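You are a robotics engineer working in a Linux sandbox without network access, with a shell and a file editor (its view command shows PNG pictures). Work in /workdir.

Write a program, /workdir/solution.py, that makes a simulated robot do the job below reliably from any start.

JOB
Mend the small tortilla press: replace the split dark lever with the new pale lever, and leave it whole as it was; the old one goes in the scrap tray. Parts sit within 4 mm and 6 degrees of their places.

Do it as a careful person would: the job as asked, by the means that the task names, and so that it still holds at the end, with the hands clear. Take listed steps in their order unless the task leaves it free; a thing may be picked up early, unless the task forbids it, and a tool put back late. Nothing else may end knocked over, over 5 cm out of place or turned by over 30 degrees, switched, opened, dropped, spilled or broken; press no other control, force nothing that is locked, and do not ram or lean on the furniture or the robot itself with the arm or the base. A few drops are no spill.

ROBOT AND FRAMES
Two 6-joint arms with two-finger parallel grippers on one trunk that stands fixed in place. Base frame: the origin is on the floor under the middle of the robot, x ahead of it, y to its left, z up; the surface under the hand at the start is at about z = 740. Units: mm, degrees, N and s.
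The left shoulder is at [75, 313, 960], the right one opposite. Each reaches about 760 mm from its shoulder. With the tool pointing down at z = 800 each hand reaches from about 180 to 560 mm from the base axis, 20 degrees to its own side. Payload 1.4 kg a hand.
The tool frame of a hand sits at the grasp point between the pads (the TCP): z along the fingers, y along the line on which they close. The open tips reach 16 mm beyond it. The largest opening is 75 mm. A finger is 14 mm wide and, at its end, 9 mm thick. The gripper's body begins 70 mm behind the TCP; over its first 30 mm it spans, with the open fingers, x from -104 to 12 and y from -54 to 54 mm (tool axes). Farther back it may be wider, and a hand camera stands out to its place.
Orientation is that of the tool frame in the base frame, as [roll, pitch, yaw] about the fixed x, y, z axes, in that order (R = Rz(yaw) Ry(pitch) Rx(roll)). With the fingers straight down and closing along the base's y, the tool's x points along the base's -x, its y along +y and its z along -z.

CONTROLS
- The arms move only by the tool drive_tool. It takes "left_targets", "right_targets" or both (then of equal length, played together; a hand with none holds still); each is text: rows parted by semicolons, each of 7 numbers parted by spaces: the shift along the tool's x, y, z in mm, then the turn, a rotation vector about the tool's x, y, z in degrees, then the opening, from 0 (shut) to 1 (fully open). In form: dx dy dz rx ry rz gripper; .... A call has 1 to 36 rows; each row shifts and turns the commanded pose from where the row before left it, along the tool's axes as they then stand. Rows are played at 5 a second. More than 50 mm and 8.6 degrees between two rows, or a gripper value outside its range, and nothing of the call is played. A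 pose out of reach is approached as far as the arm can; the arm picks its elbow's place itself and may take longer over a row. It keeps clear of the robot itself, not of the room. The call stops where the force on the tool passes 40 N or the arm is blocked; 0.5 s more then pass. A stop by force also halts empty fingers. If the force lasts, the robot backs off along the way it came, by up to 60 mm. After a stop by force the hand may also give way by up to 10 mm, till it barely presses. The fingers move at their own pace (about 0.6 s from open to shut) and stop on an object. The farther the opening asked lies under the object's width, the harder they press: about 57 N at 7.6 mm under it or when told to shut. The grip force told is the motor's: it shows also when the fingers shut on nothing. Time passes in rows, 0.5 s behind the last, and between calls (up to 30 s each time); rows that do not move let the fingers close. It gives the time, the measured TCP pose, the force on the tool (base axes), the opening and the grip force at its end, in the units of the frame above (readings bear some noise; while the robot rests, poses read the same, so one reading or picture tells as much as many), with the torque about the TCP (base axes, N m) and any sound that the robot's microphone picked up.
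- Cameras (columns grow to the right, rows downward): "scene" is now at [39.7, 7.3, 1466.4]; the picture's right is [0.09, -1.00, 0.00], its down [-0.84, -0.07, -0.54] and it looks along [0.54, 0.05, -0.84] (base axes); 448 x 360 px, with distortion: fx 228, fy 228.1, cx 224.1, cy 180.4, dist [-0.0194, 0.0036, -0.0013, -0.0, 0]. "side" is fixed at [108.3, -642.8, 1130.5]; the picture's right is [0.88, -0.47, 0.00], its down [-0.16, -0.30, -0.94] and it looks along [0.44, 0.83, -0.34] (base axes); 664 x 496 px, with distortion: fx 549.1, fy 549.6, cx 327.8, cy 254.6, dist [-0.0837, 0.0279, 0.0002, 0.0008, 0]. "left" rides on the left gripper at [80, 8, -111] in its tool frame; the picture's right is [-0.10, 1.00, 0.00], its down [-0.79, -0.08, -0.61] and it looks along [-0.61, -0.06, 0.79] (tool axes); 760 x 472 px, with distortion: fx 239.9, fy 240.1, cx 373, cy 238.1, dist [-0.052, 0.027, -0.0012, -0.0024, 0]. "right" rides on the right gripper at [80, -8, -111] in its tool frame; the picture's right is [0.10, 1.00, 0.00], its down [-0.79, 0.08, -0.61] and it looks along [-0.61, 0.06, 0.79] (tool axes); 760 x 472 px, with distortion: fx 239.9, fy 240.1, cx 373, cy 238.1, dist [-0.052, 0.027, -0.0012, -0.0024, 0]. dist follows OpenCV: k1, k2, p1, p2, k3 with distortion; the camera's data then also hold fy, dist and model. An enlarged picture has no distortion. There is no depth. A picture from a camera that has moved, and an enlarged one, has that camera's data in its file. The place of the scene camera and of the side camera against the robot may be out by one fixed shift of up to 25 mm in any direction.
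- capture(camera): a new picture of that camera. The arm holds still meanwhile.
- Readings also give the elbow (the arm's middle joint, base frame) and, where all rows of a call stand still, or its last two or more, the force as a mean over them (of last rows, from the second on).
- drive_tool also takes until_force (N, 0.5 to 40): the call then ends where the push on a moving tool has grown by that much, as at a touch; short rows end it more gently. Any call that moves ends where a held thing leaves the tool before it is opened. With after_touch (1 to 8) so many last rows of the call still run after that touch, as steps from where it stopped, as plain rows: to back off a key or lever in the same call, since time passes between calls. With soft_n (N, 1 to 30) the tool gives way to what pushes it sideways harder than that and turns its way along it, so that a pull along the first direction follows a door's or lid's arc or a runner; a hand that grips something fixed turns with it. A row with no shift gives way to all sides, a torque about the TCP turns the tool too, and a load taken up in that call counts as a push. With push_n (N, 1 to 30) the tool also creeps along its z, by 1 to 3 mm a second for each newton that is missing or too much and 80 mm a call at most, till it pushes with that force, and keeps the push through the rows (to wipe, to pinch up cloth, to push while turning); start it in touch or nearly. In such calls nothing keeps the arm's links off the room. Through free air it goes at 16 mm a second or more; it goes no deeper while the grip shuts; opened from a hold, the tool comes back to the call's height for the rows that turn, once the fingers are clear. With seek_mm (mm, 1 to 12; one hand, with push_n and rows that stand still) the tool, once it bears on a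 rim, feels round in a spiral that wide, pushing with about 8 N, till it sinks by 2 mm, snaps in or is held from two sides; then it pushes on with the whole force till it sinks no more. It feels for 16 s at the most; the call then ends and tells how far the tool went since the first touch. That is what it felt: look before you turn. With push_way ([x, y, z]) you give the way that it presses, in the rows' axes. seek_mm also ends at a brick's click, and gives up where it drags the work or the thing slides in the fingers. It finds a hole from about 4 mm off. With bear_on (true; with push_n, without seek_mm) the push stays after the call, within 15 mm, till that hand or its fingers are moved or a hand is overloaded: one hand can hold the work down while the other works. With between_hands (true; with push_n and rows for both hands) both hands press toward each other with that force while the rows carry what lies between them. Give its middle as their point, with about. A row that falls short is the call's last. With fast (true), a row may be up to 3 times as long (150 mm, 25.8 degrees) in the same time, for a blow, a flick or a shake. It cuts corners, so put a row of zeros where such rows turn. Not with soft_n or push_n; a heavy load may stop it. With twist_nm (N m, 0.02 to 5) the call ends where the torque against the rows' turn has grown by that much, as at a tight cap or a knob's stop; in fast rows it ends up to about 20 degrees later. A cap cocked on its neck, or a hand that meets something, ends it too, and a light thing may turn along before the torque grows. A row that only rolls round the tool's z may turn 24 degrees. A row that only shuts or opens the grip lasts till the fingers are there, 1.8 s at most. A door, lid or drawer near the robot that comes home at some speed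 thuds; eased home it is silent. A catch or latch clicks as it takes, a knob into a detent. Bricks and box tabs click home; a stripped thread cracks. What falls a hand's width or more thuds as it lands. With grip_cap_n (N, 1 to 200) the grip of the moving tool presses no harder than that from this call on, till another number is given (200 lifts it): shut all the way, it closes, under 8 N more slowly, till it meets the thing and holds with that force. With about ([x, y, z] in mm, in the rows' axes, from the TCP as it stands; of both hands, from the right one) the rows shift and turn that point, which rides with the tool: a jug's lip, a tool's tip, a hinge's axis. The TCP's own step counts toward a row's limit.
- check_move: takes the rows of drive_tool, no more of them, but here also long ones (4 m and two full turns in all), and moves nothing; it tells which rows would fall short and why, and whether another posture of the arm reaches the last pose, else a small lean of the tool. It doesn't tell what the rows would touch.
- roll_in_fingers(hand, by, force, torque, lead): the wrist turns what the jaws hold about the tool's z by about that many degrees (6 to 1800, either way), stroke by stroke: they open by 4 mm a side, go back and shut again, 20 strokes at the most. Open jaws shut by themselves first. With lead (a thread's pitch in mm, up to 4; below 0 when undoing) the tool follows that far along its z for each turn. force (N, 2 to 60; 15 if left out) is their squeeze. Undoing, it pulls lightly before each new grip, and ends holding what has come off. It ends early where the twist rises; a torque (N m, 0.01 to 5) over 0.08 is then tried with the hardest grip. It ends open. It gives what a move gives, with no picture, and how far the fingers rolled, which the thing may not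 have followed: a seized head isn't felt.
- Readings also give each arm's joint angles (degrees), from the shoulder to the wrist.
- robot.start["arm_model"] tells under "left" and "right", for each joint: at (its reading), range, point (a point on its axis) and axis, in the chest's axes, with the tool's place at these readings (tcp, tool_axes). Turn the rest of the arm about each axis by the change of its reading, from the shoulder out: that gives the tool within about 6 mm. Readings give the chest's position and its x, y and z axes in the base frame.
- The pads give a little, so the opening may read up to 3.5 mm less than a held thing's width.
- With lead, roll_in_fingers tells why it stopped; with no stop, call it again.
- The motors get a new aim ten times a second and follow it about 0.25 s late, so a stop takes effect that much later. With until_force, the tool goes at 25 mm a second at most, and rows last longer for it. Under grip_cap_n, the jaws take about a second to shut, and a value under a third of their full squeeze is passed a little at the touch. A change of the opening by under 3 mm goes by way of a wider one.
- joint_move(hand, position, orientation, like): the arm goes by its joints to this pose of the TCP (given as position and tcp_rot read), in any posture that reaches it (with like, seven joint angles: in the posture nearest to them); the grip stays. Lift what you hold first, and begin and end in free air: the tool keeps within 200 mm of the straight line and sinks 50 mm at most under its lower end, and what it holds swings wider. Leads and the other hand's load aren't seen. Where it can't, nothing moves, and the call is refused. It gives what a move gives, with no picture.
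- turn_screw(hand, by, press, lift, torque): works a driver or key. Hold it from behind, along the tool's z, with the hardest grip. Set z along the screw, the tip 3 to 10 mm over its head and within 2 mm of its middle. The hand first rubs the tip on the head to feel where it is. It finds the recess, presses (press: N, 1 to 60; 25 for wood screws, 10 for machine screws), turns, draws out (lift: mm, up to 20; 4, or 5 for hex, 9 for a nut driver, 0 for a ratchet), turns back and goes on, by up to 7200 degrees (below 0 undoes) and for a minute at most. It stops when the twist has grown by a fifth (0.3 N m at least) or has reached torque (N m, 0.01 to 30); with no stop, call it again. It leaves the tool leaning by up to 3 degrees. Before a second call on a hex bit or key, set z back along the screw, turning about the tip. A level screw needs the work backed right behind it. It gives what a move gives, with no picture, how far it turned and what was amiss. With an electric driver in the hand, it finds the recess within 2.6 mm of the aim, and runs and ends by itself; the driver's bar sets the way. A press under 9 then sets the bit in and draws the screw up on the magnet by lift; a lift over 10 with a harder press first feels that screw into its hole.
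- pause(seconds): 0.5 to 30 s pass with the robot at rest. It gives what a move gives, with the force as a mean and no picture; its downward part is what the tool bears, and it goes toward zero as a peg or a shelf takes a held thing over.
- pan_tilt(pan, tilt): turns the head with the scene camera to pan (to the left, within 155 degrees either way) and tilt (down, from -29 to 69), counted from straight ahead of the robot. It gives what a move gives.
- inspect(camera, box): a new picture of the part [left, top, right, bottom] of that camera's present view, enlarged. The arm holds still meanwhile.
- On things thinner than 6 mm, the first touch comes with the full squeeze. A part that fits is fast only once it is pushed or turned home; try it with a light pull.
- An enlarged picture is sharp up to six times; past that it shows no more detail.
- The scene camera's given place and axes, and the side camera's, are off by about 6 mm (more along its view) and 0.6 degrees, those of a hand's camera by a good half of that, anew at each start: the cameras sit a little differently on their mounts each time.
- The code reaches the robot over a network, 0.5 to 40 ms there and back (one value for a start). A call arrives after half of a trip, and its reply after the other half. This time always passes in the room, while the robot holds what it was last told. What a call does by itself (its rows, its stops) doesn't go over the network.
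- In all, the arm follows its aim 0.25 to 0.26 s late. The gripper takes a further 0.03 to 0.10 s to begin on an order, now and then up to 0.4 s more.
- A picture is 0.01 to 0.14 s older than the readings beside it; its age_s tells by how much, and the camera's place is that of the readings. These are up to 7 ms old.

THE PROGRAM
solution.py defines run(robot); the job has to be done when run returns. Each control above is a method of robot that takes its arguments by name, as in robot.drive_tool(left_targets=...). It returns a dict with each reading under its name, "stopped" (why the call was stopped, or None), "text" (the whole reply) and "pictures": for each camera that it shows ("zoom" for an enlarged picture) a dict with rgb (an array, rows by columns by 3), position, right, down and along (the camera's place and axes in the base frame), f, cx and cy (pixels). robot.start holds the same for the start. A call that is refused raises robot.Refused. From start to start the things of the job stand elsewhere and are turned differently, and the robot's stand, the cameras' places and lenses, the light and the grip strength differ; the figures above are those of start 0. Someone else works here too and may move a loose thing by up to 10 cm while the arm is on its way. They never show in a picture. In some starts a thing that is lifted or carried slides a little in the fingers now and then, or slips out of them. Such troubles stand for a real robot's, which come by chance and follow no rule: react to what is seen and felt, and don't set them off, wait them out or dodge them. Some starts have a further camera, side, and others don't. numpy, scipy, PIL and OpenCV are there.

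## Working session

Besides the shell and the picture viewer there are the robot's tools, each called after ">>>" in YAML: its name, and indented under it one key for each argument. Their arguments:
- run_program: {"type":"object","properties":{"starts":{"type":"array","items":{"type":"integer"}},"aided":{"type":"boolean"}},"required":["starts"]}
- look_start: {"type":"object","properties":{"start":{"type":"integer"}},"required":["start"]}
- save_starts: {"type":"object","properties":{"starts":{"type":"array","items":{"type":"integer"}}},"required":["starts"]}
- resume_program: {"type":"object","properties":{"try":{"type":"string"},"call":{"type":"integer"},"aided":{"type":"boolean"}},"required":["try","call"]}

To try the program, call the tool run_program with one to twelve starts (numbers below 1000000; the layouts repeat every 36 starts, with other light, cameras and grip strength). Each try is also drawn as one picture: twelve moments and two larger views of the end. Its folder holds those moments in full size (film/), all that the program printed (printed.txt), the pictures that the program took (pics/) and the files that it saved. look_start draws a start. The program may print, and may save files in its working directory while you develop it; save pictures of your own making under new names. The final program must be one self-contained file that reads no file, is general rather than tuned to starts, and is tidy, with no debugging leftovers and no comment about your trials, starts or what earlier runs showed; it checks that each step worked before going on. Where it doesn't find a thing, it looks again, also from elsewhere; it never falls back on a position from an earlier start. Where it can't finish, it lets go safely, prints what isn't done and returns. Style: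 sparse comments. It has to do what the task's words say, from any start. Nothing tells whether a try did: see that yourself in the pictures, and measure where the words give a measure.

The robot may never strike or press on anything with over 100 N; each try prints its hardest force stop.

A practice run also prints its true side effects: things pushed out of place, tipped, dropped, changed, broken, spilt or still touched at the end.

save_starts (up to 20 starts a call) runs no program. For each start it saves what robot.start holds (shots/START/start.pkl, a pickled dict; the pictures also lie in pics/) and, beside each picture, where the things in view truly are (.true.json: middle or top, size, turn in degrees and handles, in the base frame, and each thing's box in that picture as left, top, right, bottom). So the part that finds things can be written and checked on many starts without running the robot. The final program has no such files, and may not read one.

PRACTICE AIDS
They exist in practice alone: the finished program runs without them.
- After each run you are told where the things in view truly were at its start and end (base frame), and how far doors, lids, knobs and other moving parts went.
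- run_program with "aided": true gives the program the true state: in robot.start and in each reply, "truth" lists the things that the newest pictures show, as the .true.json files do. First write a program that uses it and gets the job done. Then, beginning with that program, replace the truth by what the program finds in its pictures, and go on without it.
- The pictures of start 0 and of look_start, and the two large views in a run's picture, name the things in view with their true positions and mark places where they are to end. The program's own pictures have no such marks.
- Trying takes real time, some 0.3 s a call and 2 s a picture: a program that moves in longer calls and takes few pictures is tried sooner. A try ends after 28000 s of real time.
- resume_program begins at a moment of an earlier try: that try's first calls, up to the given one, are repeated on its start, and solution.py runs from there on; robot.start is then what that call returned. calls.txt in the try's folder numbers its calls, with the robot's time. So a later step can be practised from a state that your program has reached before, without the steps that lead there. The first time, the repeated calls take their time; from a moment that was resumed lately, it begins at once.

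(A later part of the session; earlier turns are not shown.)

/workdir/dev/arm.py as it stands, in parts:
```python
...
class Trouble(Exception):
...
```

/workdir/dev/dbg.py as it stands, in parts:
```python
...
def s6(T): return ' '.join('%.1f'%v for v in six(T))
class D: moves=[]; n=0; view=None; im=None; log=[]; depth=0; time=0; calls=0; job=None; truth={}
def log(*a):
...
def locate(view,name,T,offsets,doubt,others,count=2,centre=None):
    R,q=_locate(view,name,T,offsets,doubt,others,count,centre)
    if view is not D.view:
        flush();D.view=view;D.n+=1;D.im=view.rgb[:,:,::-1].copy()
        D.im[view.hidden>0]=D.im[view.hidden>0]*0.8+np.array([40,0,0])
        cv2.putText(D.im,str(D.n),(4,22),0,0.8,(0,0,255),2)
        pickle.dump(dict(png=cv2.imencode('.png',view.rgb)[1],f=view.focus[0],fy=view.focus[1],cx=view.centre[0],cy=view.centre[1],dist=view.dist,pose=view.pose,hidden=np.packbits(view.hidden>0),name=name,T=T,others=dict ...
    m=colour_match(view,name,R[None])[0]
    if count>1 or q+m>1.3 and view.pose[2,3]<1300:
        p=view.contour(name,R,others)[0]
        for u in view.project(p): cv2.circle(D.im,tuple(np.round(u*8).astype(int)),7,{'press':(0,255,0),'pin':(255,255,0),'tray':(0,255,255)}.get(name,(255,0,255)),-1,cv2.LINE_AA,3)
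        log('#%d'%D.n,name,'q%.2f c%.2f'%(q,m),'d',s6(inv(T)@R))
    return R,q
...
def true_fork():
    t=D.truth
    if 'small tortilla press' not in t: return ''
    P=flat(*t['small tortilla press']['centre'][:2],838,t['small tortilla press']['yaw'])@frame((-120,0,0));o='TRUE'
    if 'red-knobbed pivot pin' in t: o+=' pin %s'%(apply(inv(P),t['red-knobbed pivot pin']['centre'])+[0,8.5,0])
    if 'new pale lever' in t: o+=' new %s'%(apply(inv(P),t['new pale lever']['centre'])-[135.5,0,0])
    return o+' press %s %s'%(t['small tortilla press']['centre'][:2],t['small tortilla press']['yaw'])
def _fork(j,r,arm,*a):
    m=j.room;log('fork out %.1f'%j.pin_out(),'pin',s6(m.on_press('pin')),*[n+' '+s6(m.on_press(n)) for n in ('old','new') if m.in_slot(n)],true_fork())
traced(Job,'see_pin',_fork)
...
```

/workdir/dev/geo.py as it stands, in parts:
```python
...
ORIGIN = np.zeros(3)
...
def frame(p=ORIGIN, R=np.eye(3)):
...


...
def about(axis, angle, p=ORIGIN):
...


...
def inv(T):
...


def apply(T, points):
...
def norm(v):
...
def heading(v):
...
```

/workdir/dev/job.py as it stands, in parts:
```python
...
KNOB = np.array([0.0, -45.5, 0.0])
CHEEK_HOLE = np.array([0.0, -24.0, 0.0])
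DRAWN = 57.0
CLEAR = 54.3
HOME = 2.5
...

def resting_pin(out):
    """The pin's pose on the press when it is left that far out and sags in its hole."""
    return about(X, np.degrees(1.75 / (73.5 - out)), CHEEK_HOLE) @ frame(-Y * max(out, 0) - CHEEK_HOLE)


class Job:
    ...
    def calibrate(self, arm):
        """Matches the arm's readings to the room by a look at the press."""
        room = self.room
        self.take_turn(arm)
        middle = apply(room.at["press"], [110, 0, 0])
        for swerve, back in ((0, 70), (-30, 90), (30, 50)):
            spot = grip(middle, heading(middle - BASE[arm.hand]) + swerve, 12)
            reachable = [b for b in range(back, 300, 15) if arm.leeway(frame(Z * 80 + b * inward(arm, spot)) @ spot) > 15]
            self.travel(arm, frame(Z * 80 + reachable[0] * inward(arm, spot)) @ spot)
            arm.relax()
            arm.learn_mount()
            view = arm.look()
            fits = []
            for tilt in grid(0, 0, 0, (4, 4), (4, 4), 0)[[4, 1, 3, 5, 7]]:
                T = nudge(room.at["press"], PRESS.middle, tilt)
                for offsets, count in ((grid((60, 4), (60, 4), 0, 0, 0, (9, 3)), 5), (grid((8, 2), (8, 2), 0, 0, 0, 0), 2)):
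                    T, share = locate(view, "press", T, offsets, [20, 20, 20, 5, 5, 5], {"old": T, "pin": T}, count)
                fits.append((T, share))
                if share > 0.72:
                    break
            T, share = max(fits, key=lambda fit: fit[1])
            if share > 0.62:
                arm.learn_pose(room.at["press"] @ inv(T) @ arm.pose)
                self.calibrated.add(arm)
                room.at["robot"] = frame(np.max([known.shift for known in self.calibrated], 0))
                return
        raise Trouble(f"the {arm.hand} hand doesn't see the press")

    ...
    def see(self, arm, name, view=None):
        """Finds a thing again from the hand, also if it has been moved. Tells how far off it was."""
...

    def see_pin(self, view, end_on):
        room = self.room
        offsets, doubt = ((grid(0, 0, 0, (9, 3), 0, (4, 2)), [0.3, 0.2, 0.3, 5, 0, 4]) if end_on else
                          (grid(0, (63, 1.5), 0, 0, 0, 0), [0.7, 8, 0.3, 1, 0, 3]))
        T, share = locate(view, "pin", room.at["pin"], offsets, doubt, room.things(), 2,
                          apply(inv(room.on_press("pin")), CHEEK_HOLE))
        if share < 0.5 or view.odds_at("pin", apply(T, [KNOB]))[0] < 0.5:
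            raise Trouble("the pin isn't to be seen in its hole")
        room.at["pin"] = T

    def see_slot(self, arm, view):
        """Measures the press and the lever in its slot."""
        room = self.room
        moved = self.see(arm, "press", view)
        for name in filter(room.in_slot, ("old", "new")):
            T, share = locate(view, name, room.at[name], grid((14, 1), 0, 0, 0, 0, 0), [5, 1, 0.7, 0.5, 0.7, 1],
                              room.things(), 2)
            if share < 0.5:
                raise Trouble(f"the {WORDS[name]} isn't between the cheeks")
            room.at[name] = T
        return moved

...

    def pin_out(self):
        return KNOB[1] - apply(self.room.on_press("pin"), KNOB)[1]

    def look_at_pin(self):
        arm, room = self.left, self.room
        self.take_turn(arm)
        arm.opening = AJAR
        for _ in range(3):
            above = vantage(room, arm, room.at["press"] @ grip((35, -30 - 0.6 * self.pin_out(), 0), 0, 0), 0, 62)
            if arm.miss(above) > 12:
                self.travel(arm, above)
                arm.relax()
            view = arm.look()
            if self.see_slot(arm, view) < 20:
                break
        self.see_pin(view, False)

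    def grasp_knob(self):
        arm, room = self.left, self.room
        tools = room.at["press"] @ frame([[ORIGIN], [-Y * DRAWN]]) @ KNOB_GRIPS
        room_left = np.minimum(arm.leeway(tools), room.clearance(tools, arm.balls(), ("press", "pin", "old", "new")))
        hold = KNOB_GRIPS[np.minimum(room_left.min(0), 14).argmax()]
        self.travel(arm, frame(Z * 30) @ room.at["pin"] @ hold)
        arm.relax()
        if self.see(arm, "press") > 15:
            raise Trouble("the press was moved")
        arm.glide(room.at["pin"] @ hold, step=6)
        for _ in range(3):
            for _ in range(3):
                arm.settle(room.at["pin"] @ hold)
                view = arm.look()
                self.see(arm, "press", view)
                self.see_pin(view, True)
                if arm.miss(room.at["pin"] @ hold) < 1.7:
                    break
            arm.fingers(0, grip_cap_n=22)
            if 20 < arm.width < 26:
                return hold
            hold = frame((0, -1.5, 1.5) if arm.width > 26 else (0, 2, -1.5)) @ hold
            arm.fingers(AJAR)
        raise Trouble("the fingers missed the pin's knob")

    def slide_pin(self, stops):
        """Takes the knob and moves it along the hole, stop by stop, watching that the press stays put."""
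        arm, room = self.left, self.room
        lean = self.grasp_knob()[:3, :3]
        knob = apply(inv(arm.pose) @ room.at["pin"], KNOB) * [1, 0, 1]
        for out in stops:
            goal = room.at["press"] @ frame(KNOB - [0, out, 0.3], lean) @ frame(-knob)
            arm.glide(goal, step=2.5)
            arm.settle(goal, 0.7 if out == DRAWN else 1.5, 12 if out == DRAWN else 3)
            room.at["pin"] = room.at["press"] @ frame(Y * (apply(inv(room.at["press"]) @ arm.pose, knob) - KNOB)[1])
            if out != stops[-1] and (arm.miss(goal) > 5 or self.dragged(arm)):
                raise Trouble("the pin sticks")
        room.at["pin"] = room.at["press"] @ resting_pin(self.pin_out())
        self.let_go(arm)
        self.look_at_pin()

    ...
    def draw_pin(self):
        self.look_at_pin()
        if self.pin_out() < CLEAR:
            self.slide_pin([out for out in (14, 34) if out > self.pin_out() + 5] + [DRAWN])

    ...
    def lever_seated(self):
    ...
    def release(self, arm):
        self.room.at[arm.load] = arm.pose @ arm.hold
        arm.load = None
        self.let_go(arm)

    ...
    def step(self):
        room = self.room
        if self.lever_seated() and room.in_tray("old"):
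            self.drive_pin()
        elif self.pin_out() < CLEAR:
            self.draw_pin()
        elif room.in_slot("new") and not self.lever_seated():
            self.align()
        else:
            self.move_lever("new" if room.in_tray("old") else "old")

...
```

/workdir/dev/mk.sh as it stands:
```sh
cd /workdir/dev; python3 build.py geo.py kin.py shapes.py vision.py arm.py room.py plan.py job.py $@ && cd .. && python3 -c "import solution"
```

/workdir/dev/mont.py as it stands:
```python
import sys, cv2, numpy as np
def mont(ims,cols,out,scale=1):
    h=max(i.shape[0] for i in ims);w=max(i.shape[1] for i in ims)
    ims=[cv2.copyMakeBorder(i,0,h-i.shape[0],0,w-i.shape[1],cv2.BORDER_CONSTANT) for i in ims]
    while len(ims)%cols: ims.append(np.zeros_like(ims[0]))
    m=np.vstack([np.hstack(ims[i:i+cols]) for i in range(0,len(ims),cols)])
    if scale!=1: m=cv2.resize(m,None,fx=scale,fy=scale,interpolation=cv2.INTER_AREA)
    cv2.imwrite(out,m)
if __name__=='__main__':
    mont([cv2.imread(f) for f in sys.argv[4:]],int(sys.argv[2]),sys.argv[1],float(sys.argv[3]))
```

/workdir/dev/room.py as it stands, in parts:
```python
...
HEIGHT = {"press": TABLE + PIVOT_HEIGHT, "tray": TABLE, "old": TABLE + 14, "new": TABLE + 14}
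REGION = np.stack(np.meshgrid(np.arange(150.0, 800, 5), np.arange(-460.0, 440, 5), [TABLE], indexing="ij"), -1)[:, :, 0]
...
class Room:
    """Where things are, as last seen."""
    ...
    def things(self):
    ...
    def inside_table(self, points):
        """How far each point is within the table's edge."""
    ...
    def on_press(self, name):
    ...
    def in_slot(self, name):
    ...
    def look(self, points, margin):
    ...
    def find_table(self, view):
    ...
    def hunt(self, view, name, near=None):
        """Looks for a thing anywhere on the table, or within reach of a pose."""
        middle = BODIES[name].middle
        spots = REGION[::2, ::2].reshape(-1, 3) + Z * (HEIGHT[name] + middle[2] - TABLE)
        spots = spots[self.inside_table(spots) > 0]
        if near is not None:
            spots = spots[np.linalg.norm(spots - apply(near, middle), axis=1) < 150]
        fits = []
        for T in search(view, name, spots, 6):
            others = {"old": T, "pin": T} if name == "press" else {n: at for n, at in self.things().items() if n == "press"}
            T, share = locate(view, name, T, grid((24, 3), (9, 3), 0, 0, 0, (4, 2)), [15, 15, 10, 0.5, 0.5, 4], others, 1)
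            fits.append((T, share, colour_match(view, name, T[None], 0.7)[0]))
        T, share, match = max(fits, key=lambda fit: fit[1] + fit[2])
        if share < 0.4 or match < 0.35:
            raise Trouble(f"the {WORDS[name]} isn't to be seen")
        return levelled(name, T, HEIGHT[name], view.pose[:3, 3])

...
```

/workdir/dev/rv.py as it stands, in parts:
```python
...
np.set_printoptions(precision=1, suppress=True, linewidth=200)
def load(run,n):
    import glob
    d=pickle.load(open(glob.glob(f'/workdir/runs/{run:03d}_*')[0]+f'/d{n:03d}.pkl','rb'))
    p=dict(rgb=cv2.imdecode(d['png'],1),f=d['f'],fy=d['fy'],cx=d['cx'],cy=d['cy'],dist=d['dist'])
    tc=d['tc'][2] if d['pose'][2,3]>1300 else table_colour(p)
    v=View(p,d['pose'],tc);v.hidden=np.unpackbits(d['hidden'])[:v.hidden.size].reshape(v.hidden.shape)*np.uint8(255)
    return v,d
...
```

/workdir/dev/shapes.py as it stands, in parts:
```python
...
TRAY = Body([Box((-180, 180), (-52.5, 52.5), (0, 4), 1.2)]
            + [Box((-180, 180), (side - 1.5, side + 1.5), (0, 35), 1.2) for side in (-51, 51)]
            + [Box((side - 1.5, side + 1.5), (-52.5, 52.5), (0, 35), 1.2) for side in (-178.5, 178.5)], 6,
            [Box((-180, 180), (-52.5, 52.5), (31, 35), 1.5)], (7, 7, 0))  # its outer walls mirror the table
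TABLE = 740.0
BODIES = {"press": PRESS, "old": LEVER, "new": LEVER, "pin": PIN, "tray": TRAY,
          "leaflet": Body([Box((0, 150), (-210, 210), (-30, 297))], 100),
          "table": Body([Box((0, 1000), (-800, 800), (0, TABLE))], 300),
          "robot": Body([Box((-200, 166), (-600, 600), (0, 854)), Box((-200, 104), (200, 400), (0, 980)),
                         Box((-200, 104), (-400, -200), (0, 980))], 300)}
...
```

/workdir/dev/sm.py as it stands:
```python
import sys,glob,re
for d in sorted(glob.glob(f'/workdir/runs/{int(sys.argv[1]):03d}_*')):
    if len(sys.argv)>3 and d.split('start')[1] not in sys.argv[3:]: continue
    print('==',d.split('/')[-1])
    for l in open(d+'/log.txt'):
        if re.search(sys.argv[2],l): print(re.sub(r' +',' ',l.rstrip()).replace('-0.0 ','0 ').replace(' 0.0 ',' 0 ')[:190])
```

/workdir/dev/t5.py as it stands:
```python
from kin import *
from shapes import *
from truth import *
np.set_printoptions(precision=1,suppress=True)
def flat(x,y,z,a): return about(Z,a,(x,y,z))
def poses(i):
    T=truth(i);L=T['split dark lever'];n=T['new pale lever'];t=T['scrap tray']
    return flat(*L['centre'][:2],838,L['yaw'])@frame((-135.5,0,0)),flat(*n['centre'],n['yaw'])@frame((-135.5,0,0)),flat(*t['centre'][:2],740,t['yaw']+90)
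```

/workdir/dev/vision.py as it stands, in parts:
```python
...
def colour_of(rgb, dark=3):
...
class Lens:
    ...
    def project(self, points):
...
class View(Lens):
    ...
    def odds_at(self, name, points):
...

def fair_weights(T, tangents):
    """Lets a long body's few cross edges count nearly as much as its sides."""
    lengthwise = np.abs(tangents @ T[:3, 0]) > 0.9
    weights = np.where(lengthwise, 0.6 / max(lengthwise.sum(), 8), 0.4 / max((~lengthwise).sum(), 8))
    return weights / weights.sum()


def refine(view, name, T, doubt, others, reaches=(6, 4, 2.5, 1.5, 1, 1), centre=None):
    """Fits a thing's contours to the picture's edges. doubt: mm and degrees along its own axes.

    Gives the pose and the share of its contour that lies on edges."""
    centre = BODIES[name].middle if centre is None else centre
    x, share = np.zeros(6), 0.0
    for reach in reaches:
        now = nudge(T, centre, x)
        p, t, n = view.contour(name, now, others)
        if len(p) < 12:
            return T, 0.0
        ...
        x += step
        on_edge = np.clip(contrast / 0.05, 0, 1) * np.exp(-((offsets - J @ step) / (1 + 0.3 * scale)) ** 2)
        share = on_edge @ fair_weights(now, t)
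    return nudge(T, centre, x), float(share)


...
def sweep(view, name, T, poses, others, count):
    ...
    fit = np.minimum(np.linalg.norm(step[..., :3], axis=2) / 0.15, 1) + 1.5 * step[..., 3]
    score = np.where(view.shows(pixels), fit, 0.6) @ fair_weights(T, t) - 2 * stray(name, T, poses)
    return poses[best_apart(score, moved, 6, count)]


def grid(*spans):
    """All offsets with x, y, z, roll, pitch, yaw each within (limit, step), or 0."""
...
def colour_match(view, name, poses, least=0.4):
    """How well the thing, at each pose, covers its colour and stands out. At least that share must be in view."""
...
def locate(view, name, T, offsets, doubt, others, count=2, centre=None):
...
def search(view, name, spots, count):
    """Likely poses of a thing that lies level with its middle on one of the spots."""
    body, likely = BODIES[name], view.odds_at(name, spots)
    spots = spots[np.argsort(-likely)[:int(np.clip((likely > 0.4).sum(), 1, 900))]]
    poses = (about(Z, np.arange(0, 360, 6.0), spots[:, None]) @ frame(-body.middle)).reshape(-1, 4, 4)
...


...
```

```bash
cd /workdir/dev; python3 sm.py 23 'fork|!!|plan|bring off|STOP|SOUND'
```

```text
== 023_start0
 50 19 fork out 0.5 pin -0.2 -0.5 0 0.0 0 0.7 old -0.8 -0.2 0 0 0 0.2 TRUE pin [-0.6 0.8 0. ] new [189.8 70.5 -84. ] press [483.0, 148.0] -110.0
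 63 28 fork out 0.5 pin -0.3 -0.5 -0.1 -0.2 0 1.0 old -0.8 -0.2 0 0 0 0.2 TRUE pin [-0.6 0.8 0. ] new [189.8 70.5 -84. ] press [483.0, 148.0] -110.0
 89 45 fork out 56.2 pin 0.4 -56.5 -3.5 6.1 0 0.6 old -0.6 -0.6 -0.1 0 0 0.3 TRUE pin [ -1. -56.8 -4. ] new [189.8 70.5 -84. ] press [483.0, 148.0] -110.0
 89 45 plan right x 160.0 tw 180 p 35 from [517.4 250.3 837.9] -110 to [ 588.2 -212.4 758. ] -180 True
 138 69 plan left x 120.0 tw 180 p 30 from [607.4 -78.3 754. ] -178 to [517.8 251.9 838. ] -111 True
 179 91 bring off [0.5 0.2 0. ]
 200 103 bring off [ 0. -0.1 0.3]
 216 110 fork out 56.2 pin 0.2 -56.5 -3.5 6.2 0 0.3 new -1.9 -1.0 1.2 0.3 0 0.2 TRUE pin [ -1. -56.8 -5. ] new [-1.2 -1.2 0. ] press [483.0, 148.0] -110.0
 250 137 fork out 56.0 pin 0.3 -56.3 -3.5 6.2 0 0.4 new -1.5 -1.1 1.2 0.3 -0.1 0.5 TRUE pin [ -1. -56.8 -5. ] new [-1.2 -1.2 0. ] press [483.0, 148.0] -110.0
 281 161 fork out 56.1 pin 0.3 -56.4 -3.5 6.2 0 0.3 new -1.0 -0.9 0.3 0.3 -0.5 0.2 TRUE pin [ -1. -56.8 -5. ] new [-0.9 -2.1 0. ] press [483.0, 148.0] -110.0
 281 162 fork out 56.2 pin 0.3 -56.5 -3.6 6.2 0 0.3 new -1.1 -1.0 0.4 0.3 -0.4 0.2 TRUE pin [ -1. -56.8 -5. ] new [-0.9 -2.1 0. ] press [483.0, 148.0] -110.0
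 300 175 fork out 56.0 pin 0.2 -56.4 -4.3 7.6 0 0.1 new -1.1 -1.0 0.4 0.3 -0.4 0.2 TRUE pin [ -1. -56.8 -5. ] new [-0.9 -2.1 0. ] press [483.0, 148.0] -110.0
 307 182 fork out 55.5 pin 0.5 -56.2 -5.7 10.0 0 0.8 new -1.1 -1.0 0.4 0.3 -0.4 0.2 TRUE pin [ -1. -56.8 -5. ] new [-0.9 -2.1 0. ] press [483.0, 148.0] -110.0
 313 188 fork out 56.1 pin 0 -56.4 -4.1 7.2 0.1 -0.2 new -1.1 -1.0 0.4 0.3 -0.4 0.2 TRUE pin [ -1. -56.8 -5. ] new [-0.9 -2.1 0. ] press [483.0, 148.0] -110.0
 356 220 !! look_at_pin Trouble("the pale lever isn't between the cheeks")
== 023_start1
 53 19 fork out 0.2 pin -0.1 -0.2 0 0.0 0 0.7 old -0.2 0 0 0 0 0 TRUE pin [ 0.5 -1.1 0. ] new [ 158.8 -124.2 -84. ] press [545.0, 127.0] -54.0
 63 25 fork out 0.2 pin 0.1 -0.2 0 -0.1 0 0.2 old -0.2 0 0 0 0 0 TRUE pin [ 0.5 -1.1 0. ] new [ 158.8 -124.2 -84. ] press [545.0, 127.0] -54.0
 93 43 fork out 56.9 pin 0.4 -57.2 -3.6 6.2 0 0.7 old -0.2 -0.4 -0.1 0 0 0.2 TRUE pin [ 1. -58.3 -4. ] new [ 158.8 -124.2 -84. ] press [545.0, 127.0] -54.0
 93 43 plan left x 120.0 tw 0 p 24 from [461.9 224.2 837.9] -54 to [315. 201. 754.] -90 False
 126 62 plan right x 120.0 tw 180 p 24 from [315. 201. 754.] -90 to [ 635. -199.2 758. ] -180 True
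 176 87 plan left x 62.0 tw 0 p 30 from [401.5 -83.6 754. ] -2 to [464.6 222.7 838. ] -54 True
 215 108 bring off [-0.3 1.2 0.8]
 236 120 bring off [0.5 0.8 0.6]
 245 126 fork out 56.9 pin 0.1 -57.2 -3.6 6.2 0 0.1 new 0.6 -0.2 1.5 0.3 0.2 0.5 TRUE pin [ 0.4 -59.1 -5. ] new [1.5 1.3 0. ] press [545.0, 127.0] -54.0
 245 127 fork out 56.8 pin 0.1 -57.1 -3.6 6.3 0 0 new 0.6 -0.2 1.5 0.3 0.2 0.5 TRUE pin [ 0.4 -59.1 -5. ] new [1.5 1.3 0. ] press [545.0, 127.0] -54.0
 260 136 fork out 56.6 pin -0.3 -57.0 -4.4 7.6 0.1 -0.6 new 0.6 -0.2 1.5 0.3 0.2 0.5 TRUE pin [ 0.4 -59.1 -5. ] new [1.5 1.3 0. ] press [545.0, 127.0] -54.0
 264 140 fork out 56.7 pin -0.2 -57.1 -4.0 7.0 0.1 -0.6 new 0.6 -0.2 1.5 0.3 0.2 0.5 TRUE pin [ 0.4 -59.1 -5. ] new [1.5 1.3 0. ] press [545.0, 127.0] -54.0
 308 172 fork out -0.7 pin -0.2 0.6 0.6 1.4 0 0.8 new -0.2 0.6 1.5 0.2 0.2 0 TRUE pin [ 0.5 -1.1 0. ] new [0.9 0.4 0. ] press [545.0, 127.0] -54.0
== 023_start2
 55 19 fork out 0.7 pin -0.1 -0.7 0 0 0 0.5 old -0.1 0.4 0 0 0 -0.1 TRUE pin [0.1 0.2 0. ] new [190.8 135.9 -84. ] press [336.0, 95.0] -125.0
 67 27 fork out 0.7 pin 0 -0.7 0 -0.2 0 0.3 old -0.1 0.4 0 0 0 -0.1 TRUE pin [0.1 0.2 0. ] new [190.8 135.9 -84. ] press [336.0, 95.0] -125.0
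 93 44 fork out 55.8 pin 0.8 -56.1 -3.5 6.2 -0.1 1.1 old -0.1 0 -0.2 0 -0.1 0 TRUE pin [ -0.6 -56.4 -4. ] new [190.8 135.9 -84. ] press [336.0, 95.0] -125.0
 93 44 plan right x 120.0 tw 180 p 24 from [389.2 186.9 837.8] -125 to [ 482.2 -258.7 758. ] -179 True
 141 68 plan left x 120.0 tw 0 p 24 from [ 182.5 -155.7 754. ] -3 to [388.8 187. 838. ] -125 True
 163 76 !! grasp Trouble("the pale lever isn't where it was")
 178 83 plan right x 120.0 tw 180 p 30 from [ 485.4 -260. 754. ] -179 to [ 436.3 -259.5 758. ] -179 True
 227 107 !! move_lever Trouble('no way found to move the pale lever')
 240 114 !! move_lever Trouble('no way found to move the pale lever')
 248 117 !! move_lever Trouble('no way found to move the pale lever')
== 023_start3
 52 19 fork out -0.2 pin -0.1 0.2 0 0.1 0 0.4 old -0.2 0.3 -0.1 0 0 0 TRUE pin [ 0.1 -0. 0. ] new [199.7 78.3 -84. ] press [461.0, 181.0] -111.0
 67 30 fork out -0.2 pin -0.5 0.2 0 -0.1 0 1.4 old -0.2 0.3 -0.1 0 0 0 TRUE pin [ 0.1 -0. 0. ] new [199.7 78.3 -84. ] press [461.0, 181.0] -111.0
 97 50 fork out 56.0 pin -0.5 -56.3 -3.4 6.0 0 -0.6 old -0.1 -0.5 -0.2 0 -0.1 0.2 TRUE pin [ -0.9 -56.1 -4. ] new [199.7 78.3 -84. ] press [461.0, 181.0] -111.0
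 97 50 plan right x 160.0 tw 180 p 35 from [488.7 305.9 837.8] -111 to [ 582.4 -136.6 758. ] 180 True
 152 76 plan left x 160.0 tw 0 p 24 from [306.4 -43.8 754. ] 3 to [490.7 306.5 838. ] -112 True
 196 99 bring off [ 0.4 -0.9 -1. ]
 216 109 bring off [-0.6 0.3 0. ]
 225 115 fork out 56.2 pin -0.5 -56.4 -3.4 6.0 0 -0.5 new 2.6 -0.3 1.0 0.3 -0.2 0.3 TRUE pin [ -0.9 -56.1 -4. ] new [2.5 0.5 0. ] press [461.0, 181.0] -111.0
 255 139 fork out 56.0 pin 0 -56.2 -3.5 6.1 0 0.2 new 0.6 -0.3 2.5 0.3 0.4 0.3 TRUE pin [ -0.9 -56.1 -5. ] new [ 0.7 -0.2 0. ] press [461.0, 181.0] -111.0
 255 140 fork out 56.0 pin 0 -56.3 -3.5 6.2 0 0.2 new 0.5 -0.4 2.5 0.3 0.4 0.3 TRUE pin [ -0.9 -56.1 -5. ] new [ 0.7 -0.2 0. ] press [461.0, 181.0] -111.0
 268 148 fork out 55.9 pin -0.1 -56.2 -3.8 6.6 0 0 new 0.5 -0.4 2.5 0.3 0.4 0.3 TRUE pin [ -0.9 -56.1 -5. ] new [ 0.7 -0.2 0. ] press [461.0, 181.0] -111.0
 316 184 fork out 0.1 pin -0.1 -0.1 0.6 1.4 0 0.4 new -0.3 0.7 2.5 0.3 0.4 -0.1 TRUE pin [ 0.1 -0. 0. ] new [0.3 0.7 0. ] press [461.0, 181.0] -111.0
== 023_start4
 54 19 fork out -0.3 pin -0.1 0.3 0 0.1 0 0.4 old -0.2 0.2 0 0.0 0 0 TRUE pin [-0.7 0.2 0. ] new [211.7 -94.2 -84. ] press [450.0, 128.0] -93.0
 65 27 fork out -0.3 pin 0.4 0.3 0.5 1.0 0 -0.6 old -0.2 0.2 0 0.0 0 0 TRUE pin [-0.7 0.2 0. ] new [211.7 -94.2 -84. ] press [450.0, 128.0] -93.0
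 71 33 fork out -0.3 pin 0.3 0.3 0.5 1.1 0 -0.4 old -0.2 0.2 0 0.0 0 0 TRUE pin [-0.7 0.2 0. ] new [211.7 -94.2 -84. ] press [450.0, 128.0] -93.0
 97 50 fork out 57.3 pin 0.3 -57.6 -3.7 6.2 0 0.4 old -0.3 -0.8 -0.1 0 -0.1 0.3 TRUE pin [ 0.4 -58.9 -5. ] new [211.7 -94.2 -84. ] press [450.0, 128.0] -93.0
 97 50 plan right x 120.0 tw 180 p 35 from [468.1 235.9 837.9] -92 to [ 510.5 -263.6 758. ] -180 True
 146 76 plan left x 160.0 tw 0 p 17 from [ 224.1 -122.2 754. ] 6 to [467.5 240.1 838. ] -92 True
 189 98 bring off [-0.2 1.4 -1.4]
 208 108 bring off [-0.2 -0.8 0.3]
 217 114 fork out 57.8 pin 0 -58.0 -3.7 6.3 0 0.1 new 2.1 -1.4 1.3 0.4 0 0.4 TRUE pin [ 0.4 -58.9 -6. ] new [ 2.5 -0.1 0. ] press [450.0, 128.0] -93.0
 246 137 fork out 57.7 pin -0.1 -58.0 -3.8 6.3 0 -0.2 new 0.3 -1.8 2.7 0.4 0.4 0.4 TRUE pin [ 0.4 -59.9 -6. ] new [ 0.5 -0.2 0. ] press [450.0, 128.0] -93.0
 246 138 fork out 57.7 pin -0.9 -57.9 -3.8 6.4 0.1 -1.3 new 0.3 -1.7 2.7 0.4 0.4 0.4 TRUE pin [ 0.4 -59.9 -6. ] new [ 0.5 -0.2 0. ] press [450.0, 128.0] -93.0
 258 146 fork out 57.0 pin 0.1 -57.7 -5.9 9.9 0 0.3 new 0.3 -1.7 2.7 0.4 0.4 0.4 TRUE pin [ 0.4 -59.9 -6. ] new [ 0.5 -0.2 0. ] press [450.0, 128.0] -93.0
 266 153 fork out 57.0 pin -0.1 -57.7 -5.9 9.9 0 0 new 0.3 -1.7 2.7 0.4 0.4 0.4 TRUE pin [ 0.4 -59.9 -6. ] new [ 0.5 -0.2 0. ] press [450.0, 128.0] -93.0
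 272 159 fork out 55.5 pin 0.3 -57.0 -8.7 14.8 0 0.7 new 0.3 -1.7 2.7 0.4 0.4 0.4 TRUE pin [ 0.4 -59.9 -6. ] new [ 0.5 -0.2 0. ] press [450.0, 128.0] -93.0
 303 183 !! slide_pin Trouble('the pin sticks')
 325 193 fork out 28.1 pin 0 -28.1 0 0 0.0 -0.3 new -0.2 -0.1 3.0 0.4 0.5 -0.3 TRUE pin [ -0.2 -28.8 -1. ] new [-0.5 -0.2 0. ] press [450.0, 128.0] -93.0
 340 204 fork out 27.9 pin 0 -28.1 -0.3 4.4 0 -0.1 new -0.2 -0.1 3.0 0.4 0.5 -0.3 TRUE pin [ -0.2 -28.8 -1. ] new [-0.5 -0.2 0. ] press [450.0, 128.0] -93.0
 347 211 fork out 27.9 pin 0 -28.1 -0.3 4.4 0 -0.3 new -0.2 -0.1 3.0 0.4 0.5 -0.3 TRUE pin [ -0.2 -28.8 -1. ] new [-0.5 -0.2 0. ] press [450.0, 128.0] -93.0
 378 234 fork out -0.5 pin -0.1 0.5 0.6 1.4 0 0.3 new -0.2 0.6 2.9 0.4 0.5 -0.7 TRUE pin [0.3 0.2 0. ] new [-0.5 -0.2 0. ] press [450.0, 128.0] -93.0
```

```bash
cd /workdir/dev; cat > lg.py <<'E'
import sys,glob,re
d=glob.glob(f'/workdir/runs/{int(sys.argv[1]):03d}_start{sys.argv[2]}')[0]
for l in open(d+'/log.txt'):
    w=l.split()
    if w and w[0].isdigit() and float(sys.argv[3])<=int(w[0])<=float(sys.argv[4]) and (len(sys.argv)<6 or re.search(sys.argv[5],l)):
        print(re.sub(r' +',' ',l.rstrip().split('TRUE')[0]).replace('-0.0','0').replace(' 0.0',' 0')[:150])
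E
cat > vw.py <<'E'
import sys,glob,cv2
from mont import mont
ims=[]
for a in sys.argv[3:]:
    r,s,n=a.split(':')
    for k in n.split(','): ims.append(cv2.imread(glob.glob(f'/workdir/runs/{int(r):03d}_start{s}')[0]+f'/d{int(k):03d}.jpg'))
mont(ims,int(sys.argv[1]),'/tmp/m.png',float(sys.argv[2]))
E
python3 lg.py 23 4 256 304 '#|settle|fing'; python3 lg.py 23 0 354 357; python3 lg.py 23 2 120 226 'hunt|#.*(tray|new)|plan'
```

```text
 258 145 settle 0.7 [ 0.3 -0.1 0.6] F [0.5, -0.4, -2.0]
 258 146 #29 press q0.76 c0.42 d 0 0.8 -1.0 -0.2 -0.2 -0.1
 258 146 #29 pin q0.81 c0.53 d 1.0 0.1 -2.1 3.5 0 1.6
 266 152 settle 1.4 [0.3 0.2 0.6] F [1.6, -2.1, -2.8]
 266 153 #30 press q0.82 c0.45 d -0.1 -0.2 0.8 0.1 -0.1 0.1
 266 153 #30 pin q0.80 c0.46 d -0.2 0 0.1 -0.1 0 -0.3
 272 158 settle 1.2 [0.1 0.2 0.5] F [-0.1, -1.1, -0.6]
 272 159 #31 press q0.82 c0.43 d 0.1 -0.6 -1.2 -0.1 0 0
 272 159 #31 pin q0.64 c0.64 d 0.4 0.1 -2.9 4.9 0 0.7
 275 160 fingers 0 22.7 17.2
 283 165 settle 0.8 [ 0.5 0.1 -0.4] F [0.9, -0.8, -1.6]
 283 166 #32 press q0.81 c0.44 d 0.4 0.2 0.6 0 0.1 -0.1
 290 171 settle 1.8 [ 1.7 0.5 -0.1] F [2.2, -1.9, -0.6]
 290 172 #33 press q0.81 c0.41 d 0.1 0.5 0.4 0.1 0.2 0
 296 177 settle 3.4 [3.3 0.3 0. ] F [1.0, -1.2, 0.3]
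 296 178 #34 press q0.78 c0.72 d 0.3 0.4 0.5 0.1 0.1 0
 303 183 settle 7.1 [ 6.8 0.2 -1.3] F [0.6, -2.3, -2.2]
 356 220 #39 press q0.66 c0.71 d 0 -1.6 -1.4 -0.1 -0.1 0.2
 356 220 #39 new q0.48 c0.93 d -0.2 -0.3 0 0 0 0
 356 220 !! look_at_pin Trouble("the pale lever isn't between the cheeks")
 356 220 recover
 128 60 #13 tray q0.74 c0.73 d 2.2 0.4 -0.8 0 0.1 -0.2
 141 68 plan left x 120.0 tw 0 p 24 from [ 182.5 -155.7 754. ] -3 to [388.8 187. 838. ] -125 True
 159 73 #15 new q0.79 c0.49 d -10.0 -5.8 -0.4 0 -0.1 -0.6
 163 76 #16 new q0.49 c0.57 d 26.8 4.5 0.3 0 -0.1 -0.3
 163 76 #16 new q0.77 c0.57 d 3.0 11.8 9.9 0 0.1 -4.3
 163 76 hunt new [ 326.5 -169.5 754. ] -4.3 [([329.0, -152.0, 754.0], -4.0)]
 163 76 #16 new q0.52 c0.57 d 13.1 1.7 -0.1 0 0 0
 178 83 hunt press [308.4 96.6 797.9] -124.6 [([336.0, 95.0, 798.0], -125.0)]
 178 83 hunt tray [ 302. -261.4 773. ] -179.2 [([362.0, -250.0, 757.0], -90.0)]
 178 83 hunt old [ 351.1 -261.2 754. ] -179.5 [([360.0, -249.0, 758.0], 180.0)]
 178 83 hunt new [ 316.6 -163.5 754. ] -3.3 [([329.0, -152.0, 754.0], -4.0)]
 178 83 plan right x 120.0 tw 180 p 30 from [ 485.4 -260. 754. ] -179 to [ 436.3 -259.5 758. ] -179 True
 209 97 #21 tray q0.89 c0.28 d -6.4 -1.3 0 0 0 -0.4
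```

```bash
cd /workdir/dev; python3 vw.py 2 0.8 23:4:31,34 23:0:39 23:2:15,16,17
```

```text
(no output)
```

View /tmp/m.png

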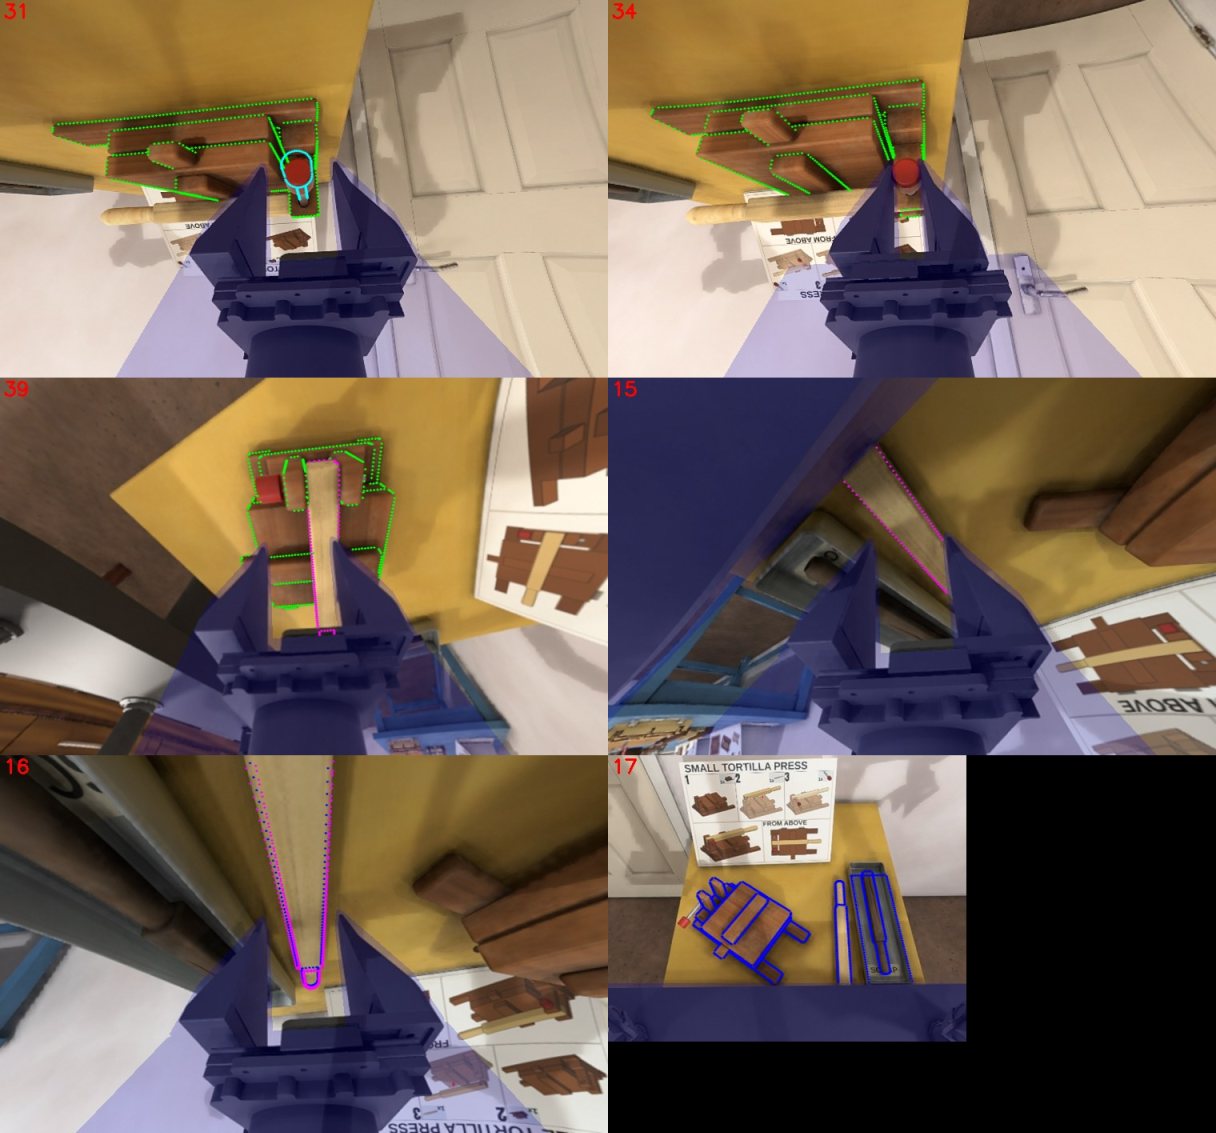

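```bash
cd /workdir/dev; sed -i "s|def load(run,n):|def load(run,n,start='*'):|; s|{run:03d}_\*|{run:03d}_start{start}|" rv.py; python3 - <<'E'
from rv import *
v,d=load(23,17,2)
a=v.rgb[100:300,200:360,::-1];b=np.uint8(np.dstack([v.odds[n] for n in ('tray','table','old')])*255)[100:300,200:360]
mont([cv2.resize(x,None,fx=3,fy=3) for x in (a,b)],2,'/tmp/m.png')
c=colour_of(v.rgb)-d['tc'][2]
for p in ((312,138),(312,146),(300,160),(330,200),(320,200)): print(p,c[p[1],p[0]].round(2).tolist())
E
```

```text
(312, 138) [-0.2800000011920929, -0.7300000190734863, -0.5600000023841858]
(312, 146) [-0.23999999463558197, -0.7300000190734863, -0.38999998569488525]
(300, 160) [0.029999999329447746, 0.07999999821186066, -0.7300000190734863]
(330, 200) [-0.05000000074505806, -0.5600000023841858, -0.5400000214576721]
(320, 200) [-0.25, -0.7300000190734863, -0.30000001192092896]
```

View /tmp/m.png

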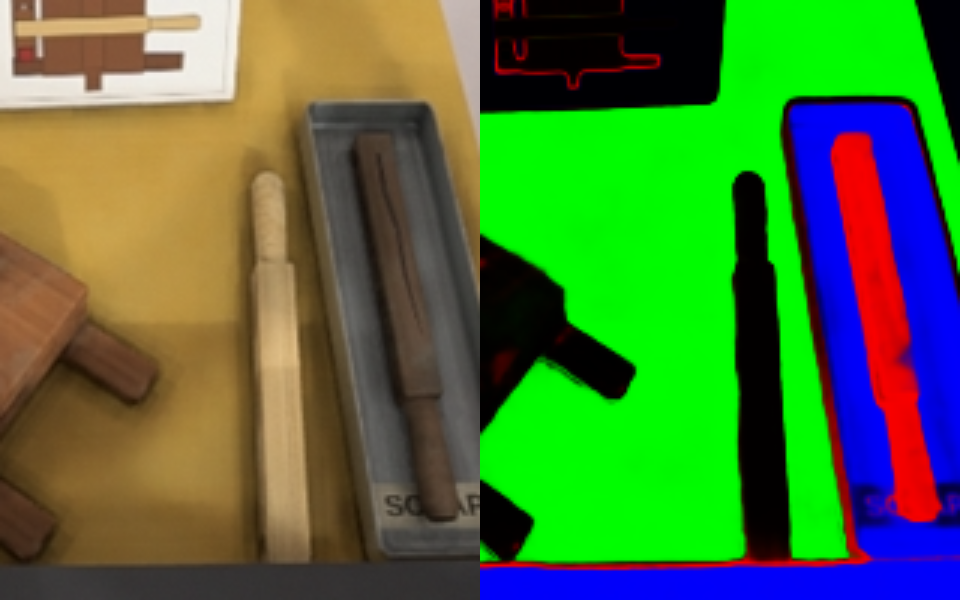

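```bash
cd /workdir/dev; python3 - <<'E'
from rv import *
v,d=load(23,17,2)
R=Room.__new__(Room);R.at={"robot":frame(),"table":frame()};R.find_table(v);R.at['press']=d['at']['press']
name='tray';middle=TRAY.middle
spots = REGION[::2, ::2].reshape(-1, 3) + Z * (HEIGHT[name] + middle[2] - TABLE);spots = spots[R.inside_table(spots) > 0]
for T in list(search(v,name,spots,6))+[d['at']['tray']]:
    T2,s=locate(v,name,T,grid((24, 3), (9, 3), 0, 0, 0, (4, 2)), [15, 15, 10, 0.5, 0.5, 4],{},1)
    print(T[:2,3],round(heading(T[:,0])),colour_match(v,name,T[None],0.7).round(2).tolist(),T2[:3,3],round(s,2),colour_match(v,name,T2[None],0.7).round(2).tolist())
E
```

```text
[ 350. -280.] 180 [0.6] [ 350.  -269.   740.2] 0.39 [0.77]
[ 350. -280.] 0 [0.56] [ 350.  -269.   740.2] 0.39 [0.72]
[ 300. -270.] -174 [0.44] [ 300.5 -260.   743.9] 0.67 [0.54]
[ 190. -260.] 180 [0.39] [ 192.4 -261.5  743.7] 0.64 [0.42]
[ 270. -270.] -174 [0.39] [ 286.2 -260.   744.5] 0.64 [0.55]
[ 240. -270.] -174 [0.38] [ 245.8 -260.9  743.6] 0.63 [0.49]
[ 345.7 -261.3] -179 [0.94] [ 347.6 -259.3  743.7] 0.83 [0.92]
```

```bash
cd /workdir/dev; python3 - <<'E'
s=open('vision.py').read()
s=s.replace('''    body, likely = BODIES[name], view.odds_at(name, spots)
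    spots = spots[np.argsort(-likely)[:int(np.clip((likely > 0.4).sum(), 1, 900))]]''','''    body = BODIES[name]
    likely = view.odds_at(name, spots[:, None] + np.array([ORIGIN, X, -X, Y, -Y]) * np.ptp(body.corners[:, 1]) / 4).mean(1)
    spots = spots[np.argsort(-likely)[:int(np.clip((likely > 0.33).sum(), 1, 900))]]''')
a=s.index('def fair_weights');b=s.index('def refine')
s=s[:a]+'''def fair_weights(view, T, points, tangents):
    """Lets a long body's cross edges count nearly as much as its sides, as far as they are large in the picture."""
    size = np.minimum(np.linalg.norm(view.project(points + tangents) - view.project(points), axis=1), 1.5)
    size /= np.percentile(size, 90) + 1e-9
    lengthwise = np.abs(tangents @ T[:3, 0]) > 0.9
    weights = size * np.where(lengthwise, 0.6 / max(size @ lengthwise, 8), 0.4 / max(size @ ~lengthwise, 12))
    return weights / weights.sum()


'''+s[b:]
s=s.replace("fair_weights(now, t)","fair_weights(view, now, p, t)").replace("fair_weights(T, t)","fair_weights(view, T, p, t)")
open('vision.py','w').write(s)

s=open('room.py').read()
s=s.replace("for T in search(view, name, spots, 6):","for T in [*search(view, name, spots, 6), *([self.at[name]] if name in self.at else [])]:")
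open('room.py','w').write(s)

s=open('job.py').read()
s=s.replace("DRAWN = 57.0\nCLEAR = 54.3","DRAWN = 56.4\nCLEAR = 54.3\nLOOSE = 58.8")
a=s.index('    def see_pin(self');b=s.index('    def see_slot(self')
s=s[:a]+'''    def see_pin(self, view):
        room = self.room
        T, share = locate(view, "pin", room.at["pin"], grid(0, (63, 1.5), 0, 0, 0, 0), [0.7, 8, 0.3, 1, 0, 3],
                          room.things(), centre=apply(inv(room.on_press("pin")), CHEEK_HOLE))
        if share < 0.5 or view.odds_at("pin", apply(T, [KNOB]))[0] < 0.5:
            raise Trouble("the pin isn't to be seen in its hole")
        room.at["pin"] = T
        room.at["pin"] = room.at["press"] @ resting_pin(self.pin_out(), room.in_slot("old") or room.in_slot("new"))

'''+s[b:]
s=s.replace("self.see_pin(view, False)","self.see_pin(view)")
s=s.replace('''                view = arm.look()
                self.see(arm, "press", view)
                self.see_pin(view, True)
''','''                self.see(arm, "press")
''')
s=s.replace('''def resting_pin(out):
    """The pin's pose on the press when it is left that far out and sags in its hole."""
    return about(X, np.degrees(1.75 / (73.5 - out)), CHEEK_HOLE) @ frame(-Y * max(out, 0) - CHEEK_HOLE)
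''','''def resting_pin(out):
    """The pin's pose on the press when it is left that far out and sags in its hole."""
    sag = np.interp(out, [0, 25, 45, 54, 60], [0, 1.5, 4, 6.2, 8])
    return about(X, sag, CHEEK_HOLE) @ frame(-Y * out - CHEEK_HOLE)
''')
s=s.replace('''resting_pin(self.pin_out(), room.in_slot("old") or room.in_slot("new"))''','''resting_pin(self.pin_out())''')
s=s.replace('''    def pin_out(self):
        return KNOB[1] - apply(self.room.on_press("pin"), KNOB)[1]
''','''    def pin_out(self):
        return CHEEK_HOLE[1] - apply(inv(self.room.on_press("pin")), CHEEK_HOLE)[1] if False else \\
            apply(inv(self.room.on_press("pin")), CHEEK_HOLE)[1] - CHEEK_HOLE[1]
''').replace('''CHEEK_HOLE[1] - apply(inv(self.room.on_press("pin")), CHEEK_HOLE)[1] if False else \\
            ''','')
s=s.replace('''        if self.pin_out() < CLEAR:
            self.slide_pin([out for out in (14, 34) if out > self.pin_out() + 5] + [DRAWN])''','''        if not CLEAR < self.pin_out() < LOOSE:
            self.slide_pin([out for out in (14, 34) if out > self.pin_out() + 5] + [DRAWN])''')
s=s.replace("        elif self.pin_out() < CLEAR:\n","        elif not CLEAR < self.pin_out() < LOOSE and not self.lever_seated():\n")
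s=s.replace('''        self.room.at[arm.load] = arm.pose @ arm.hold
        arm.load = None
''','''        room, name = self.room, arm.load
        room.at[name], arm.load = arm.pose @ arm.hold, None
        if room.in_slot(name):
            room.at[name] = room.at["press"] @ frame(room.on_press(name)[:3, 3] * [1, 0.5, 0])
''')
open('job.py','w').write(s)
s=open('dbg.py').read()
s=s.replace("name=name,T=T,others","name=name,T=T,truth=dict(D.truth),others")
s=s.replace("o+=' pin %s'%(apply(inv(P),t['red-knobbed pivot pin']['centre'])+[0,8.5,0])","o+=' pin %s'%(apply(inv(P),t['red-knobbed pivot pin']['centre'])+[0,8.5,0])[1:]")
s=s.replace("    if 'new pale lever' in t: o+=' new %s'%(apply(inv(P),t['new pale lever']['centre'])-[135.5,0,0])\n","    if 'new pale lever' in t and t['new pale lever']['centre'][2]>800: o+=' new %.1f'%(apply(inv(P),t['new pale lever']['centre'])[0]-135.5)\n")
s=s.replace("    return o+' press %s %s'%(t['small tortilla press']['centre'][:2],t['small tortilla press']['yaw'])","    return o")
s=s.replace("'pin',s6(m.on_press('pin')),*[n+' '+s6(m.on_press(n)) for","*[n+' %.1f'%m.on_press(n)[0,3] for")
open('dbg.py','w').write(s)
E
sh mk.sh dbg.py; python3 t14.py | cut -c1-80; grep -n "def pin_out" -A3 job.py
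```

```text
0 4.3s press [ -6. -12.] new [ -6. -14.] tray [ -8. -13.] True leaf [268. 282.] 
1 4.7s press [-11.   1.] new [-10.  -1.] tray [-11.  -0.] True leaf [239. 260.] 
2 4.6s press [-15.  -7.] new [-12. -11.] tray [-14. -11.] True leaf [190. 298.] 
3 4.7s press [-13.  11.] new [-15.  12.] tray [-13.  13.] True leaf [250. 325.] 
4 4.9s press [ 12. -13.] new [ 14. -14.] tray [ 14. -14.] True leaf [272. 280.] 
5 4.7s press [-3. 26.] new [-6. 22.] tray [-7. 23.] |old l 120/0/24 [360. -80.] 
7 4.6s press [ -6. -14.] new [ -3. -10.] tray [-2. -7.] True leaf [226. 182.] -4
8 4.7s press [-13.  -4.] new [-11.  -4.] tray [-22.  -0.] True leaf [203. 284.] 
11 4.6s press [25. -1.] new [34. -7.] tray [ 26. -10.] True leaf [287. 242.] 4 |
13 3.3s press [-23.  -1.] new [-20.  -1.] tray [-20.   1.] True leaf [168. 295.]
19 3.2s press [-10.  10.] new [-13.   9.] tray [-11.   8.] True leaf [221. 248.]
20 4.5s press [-4. 17.] new [-4. 15.] tray [-5. 16.] True leaf [250. 310.] 3 |ol
24 4.2s press [11. 14.] new [10. 10.] tray [10.  8.] True leaf [223. 270.] -3 X 
30 4.2s press [ 3. 13.] new [ 2. 14.] tray [ 2. 14.] True leaf [237. 295.] -3 |o
146:    def pin_out(self):
147-        return apply(inv(self.room.on_press("pin")), CHEEK_HOLE)[1] - CHEEK_HOLE[1]
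148-
149-    def look_at_pin(self):
```

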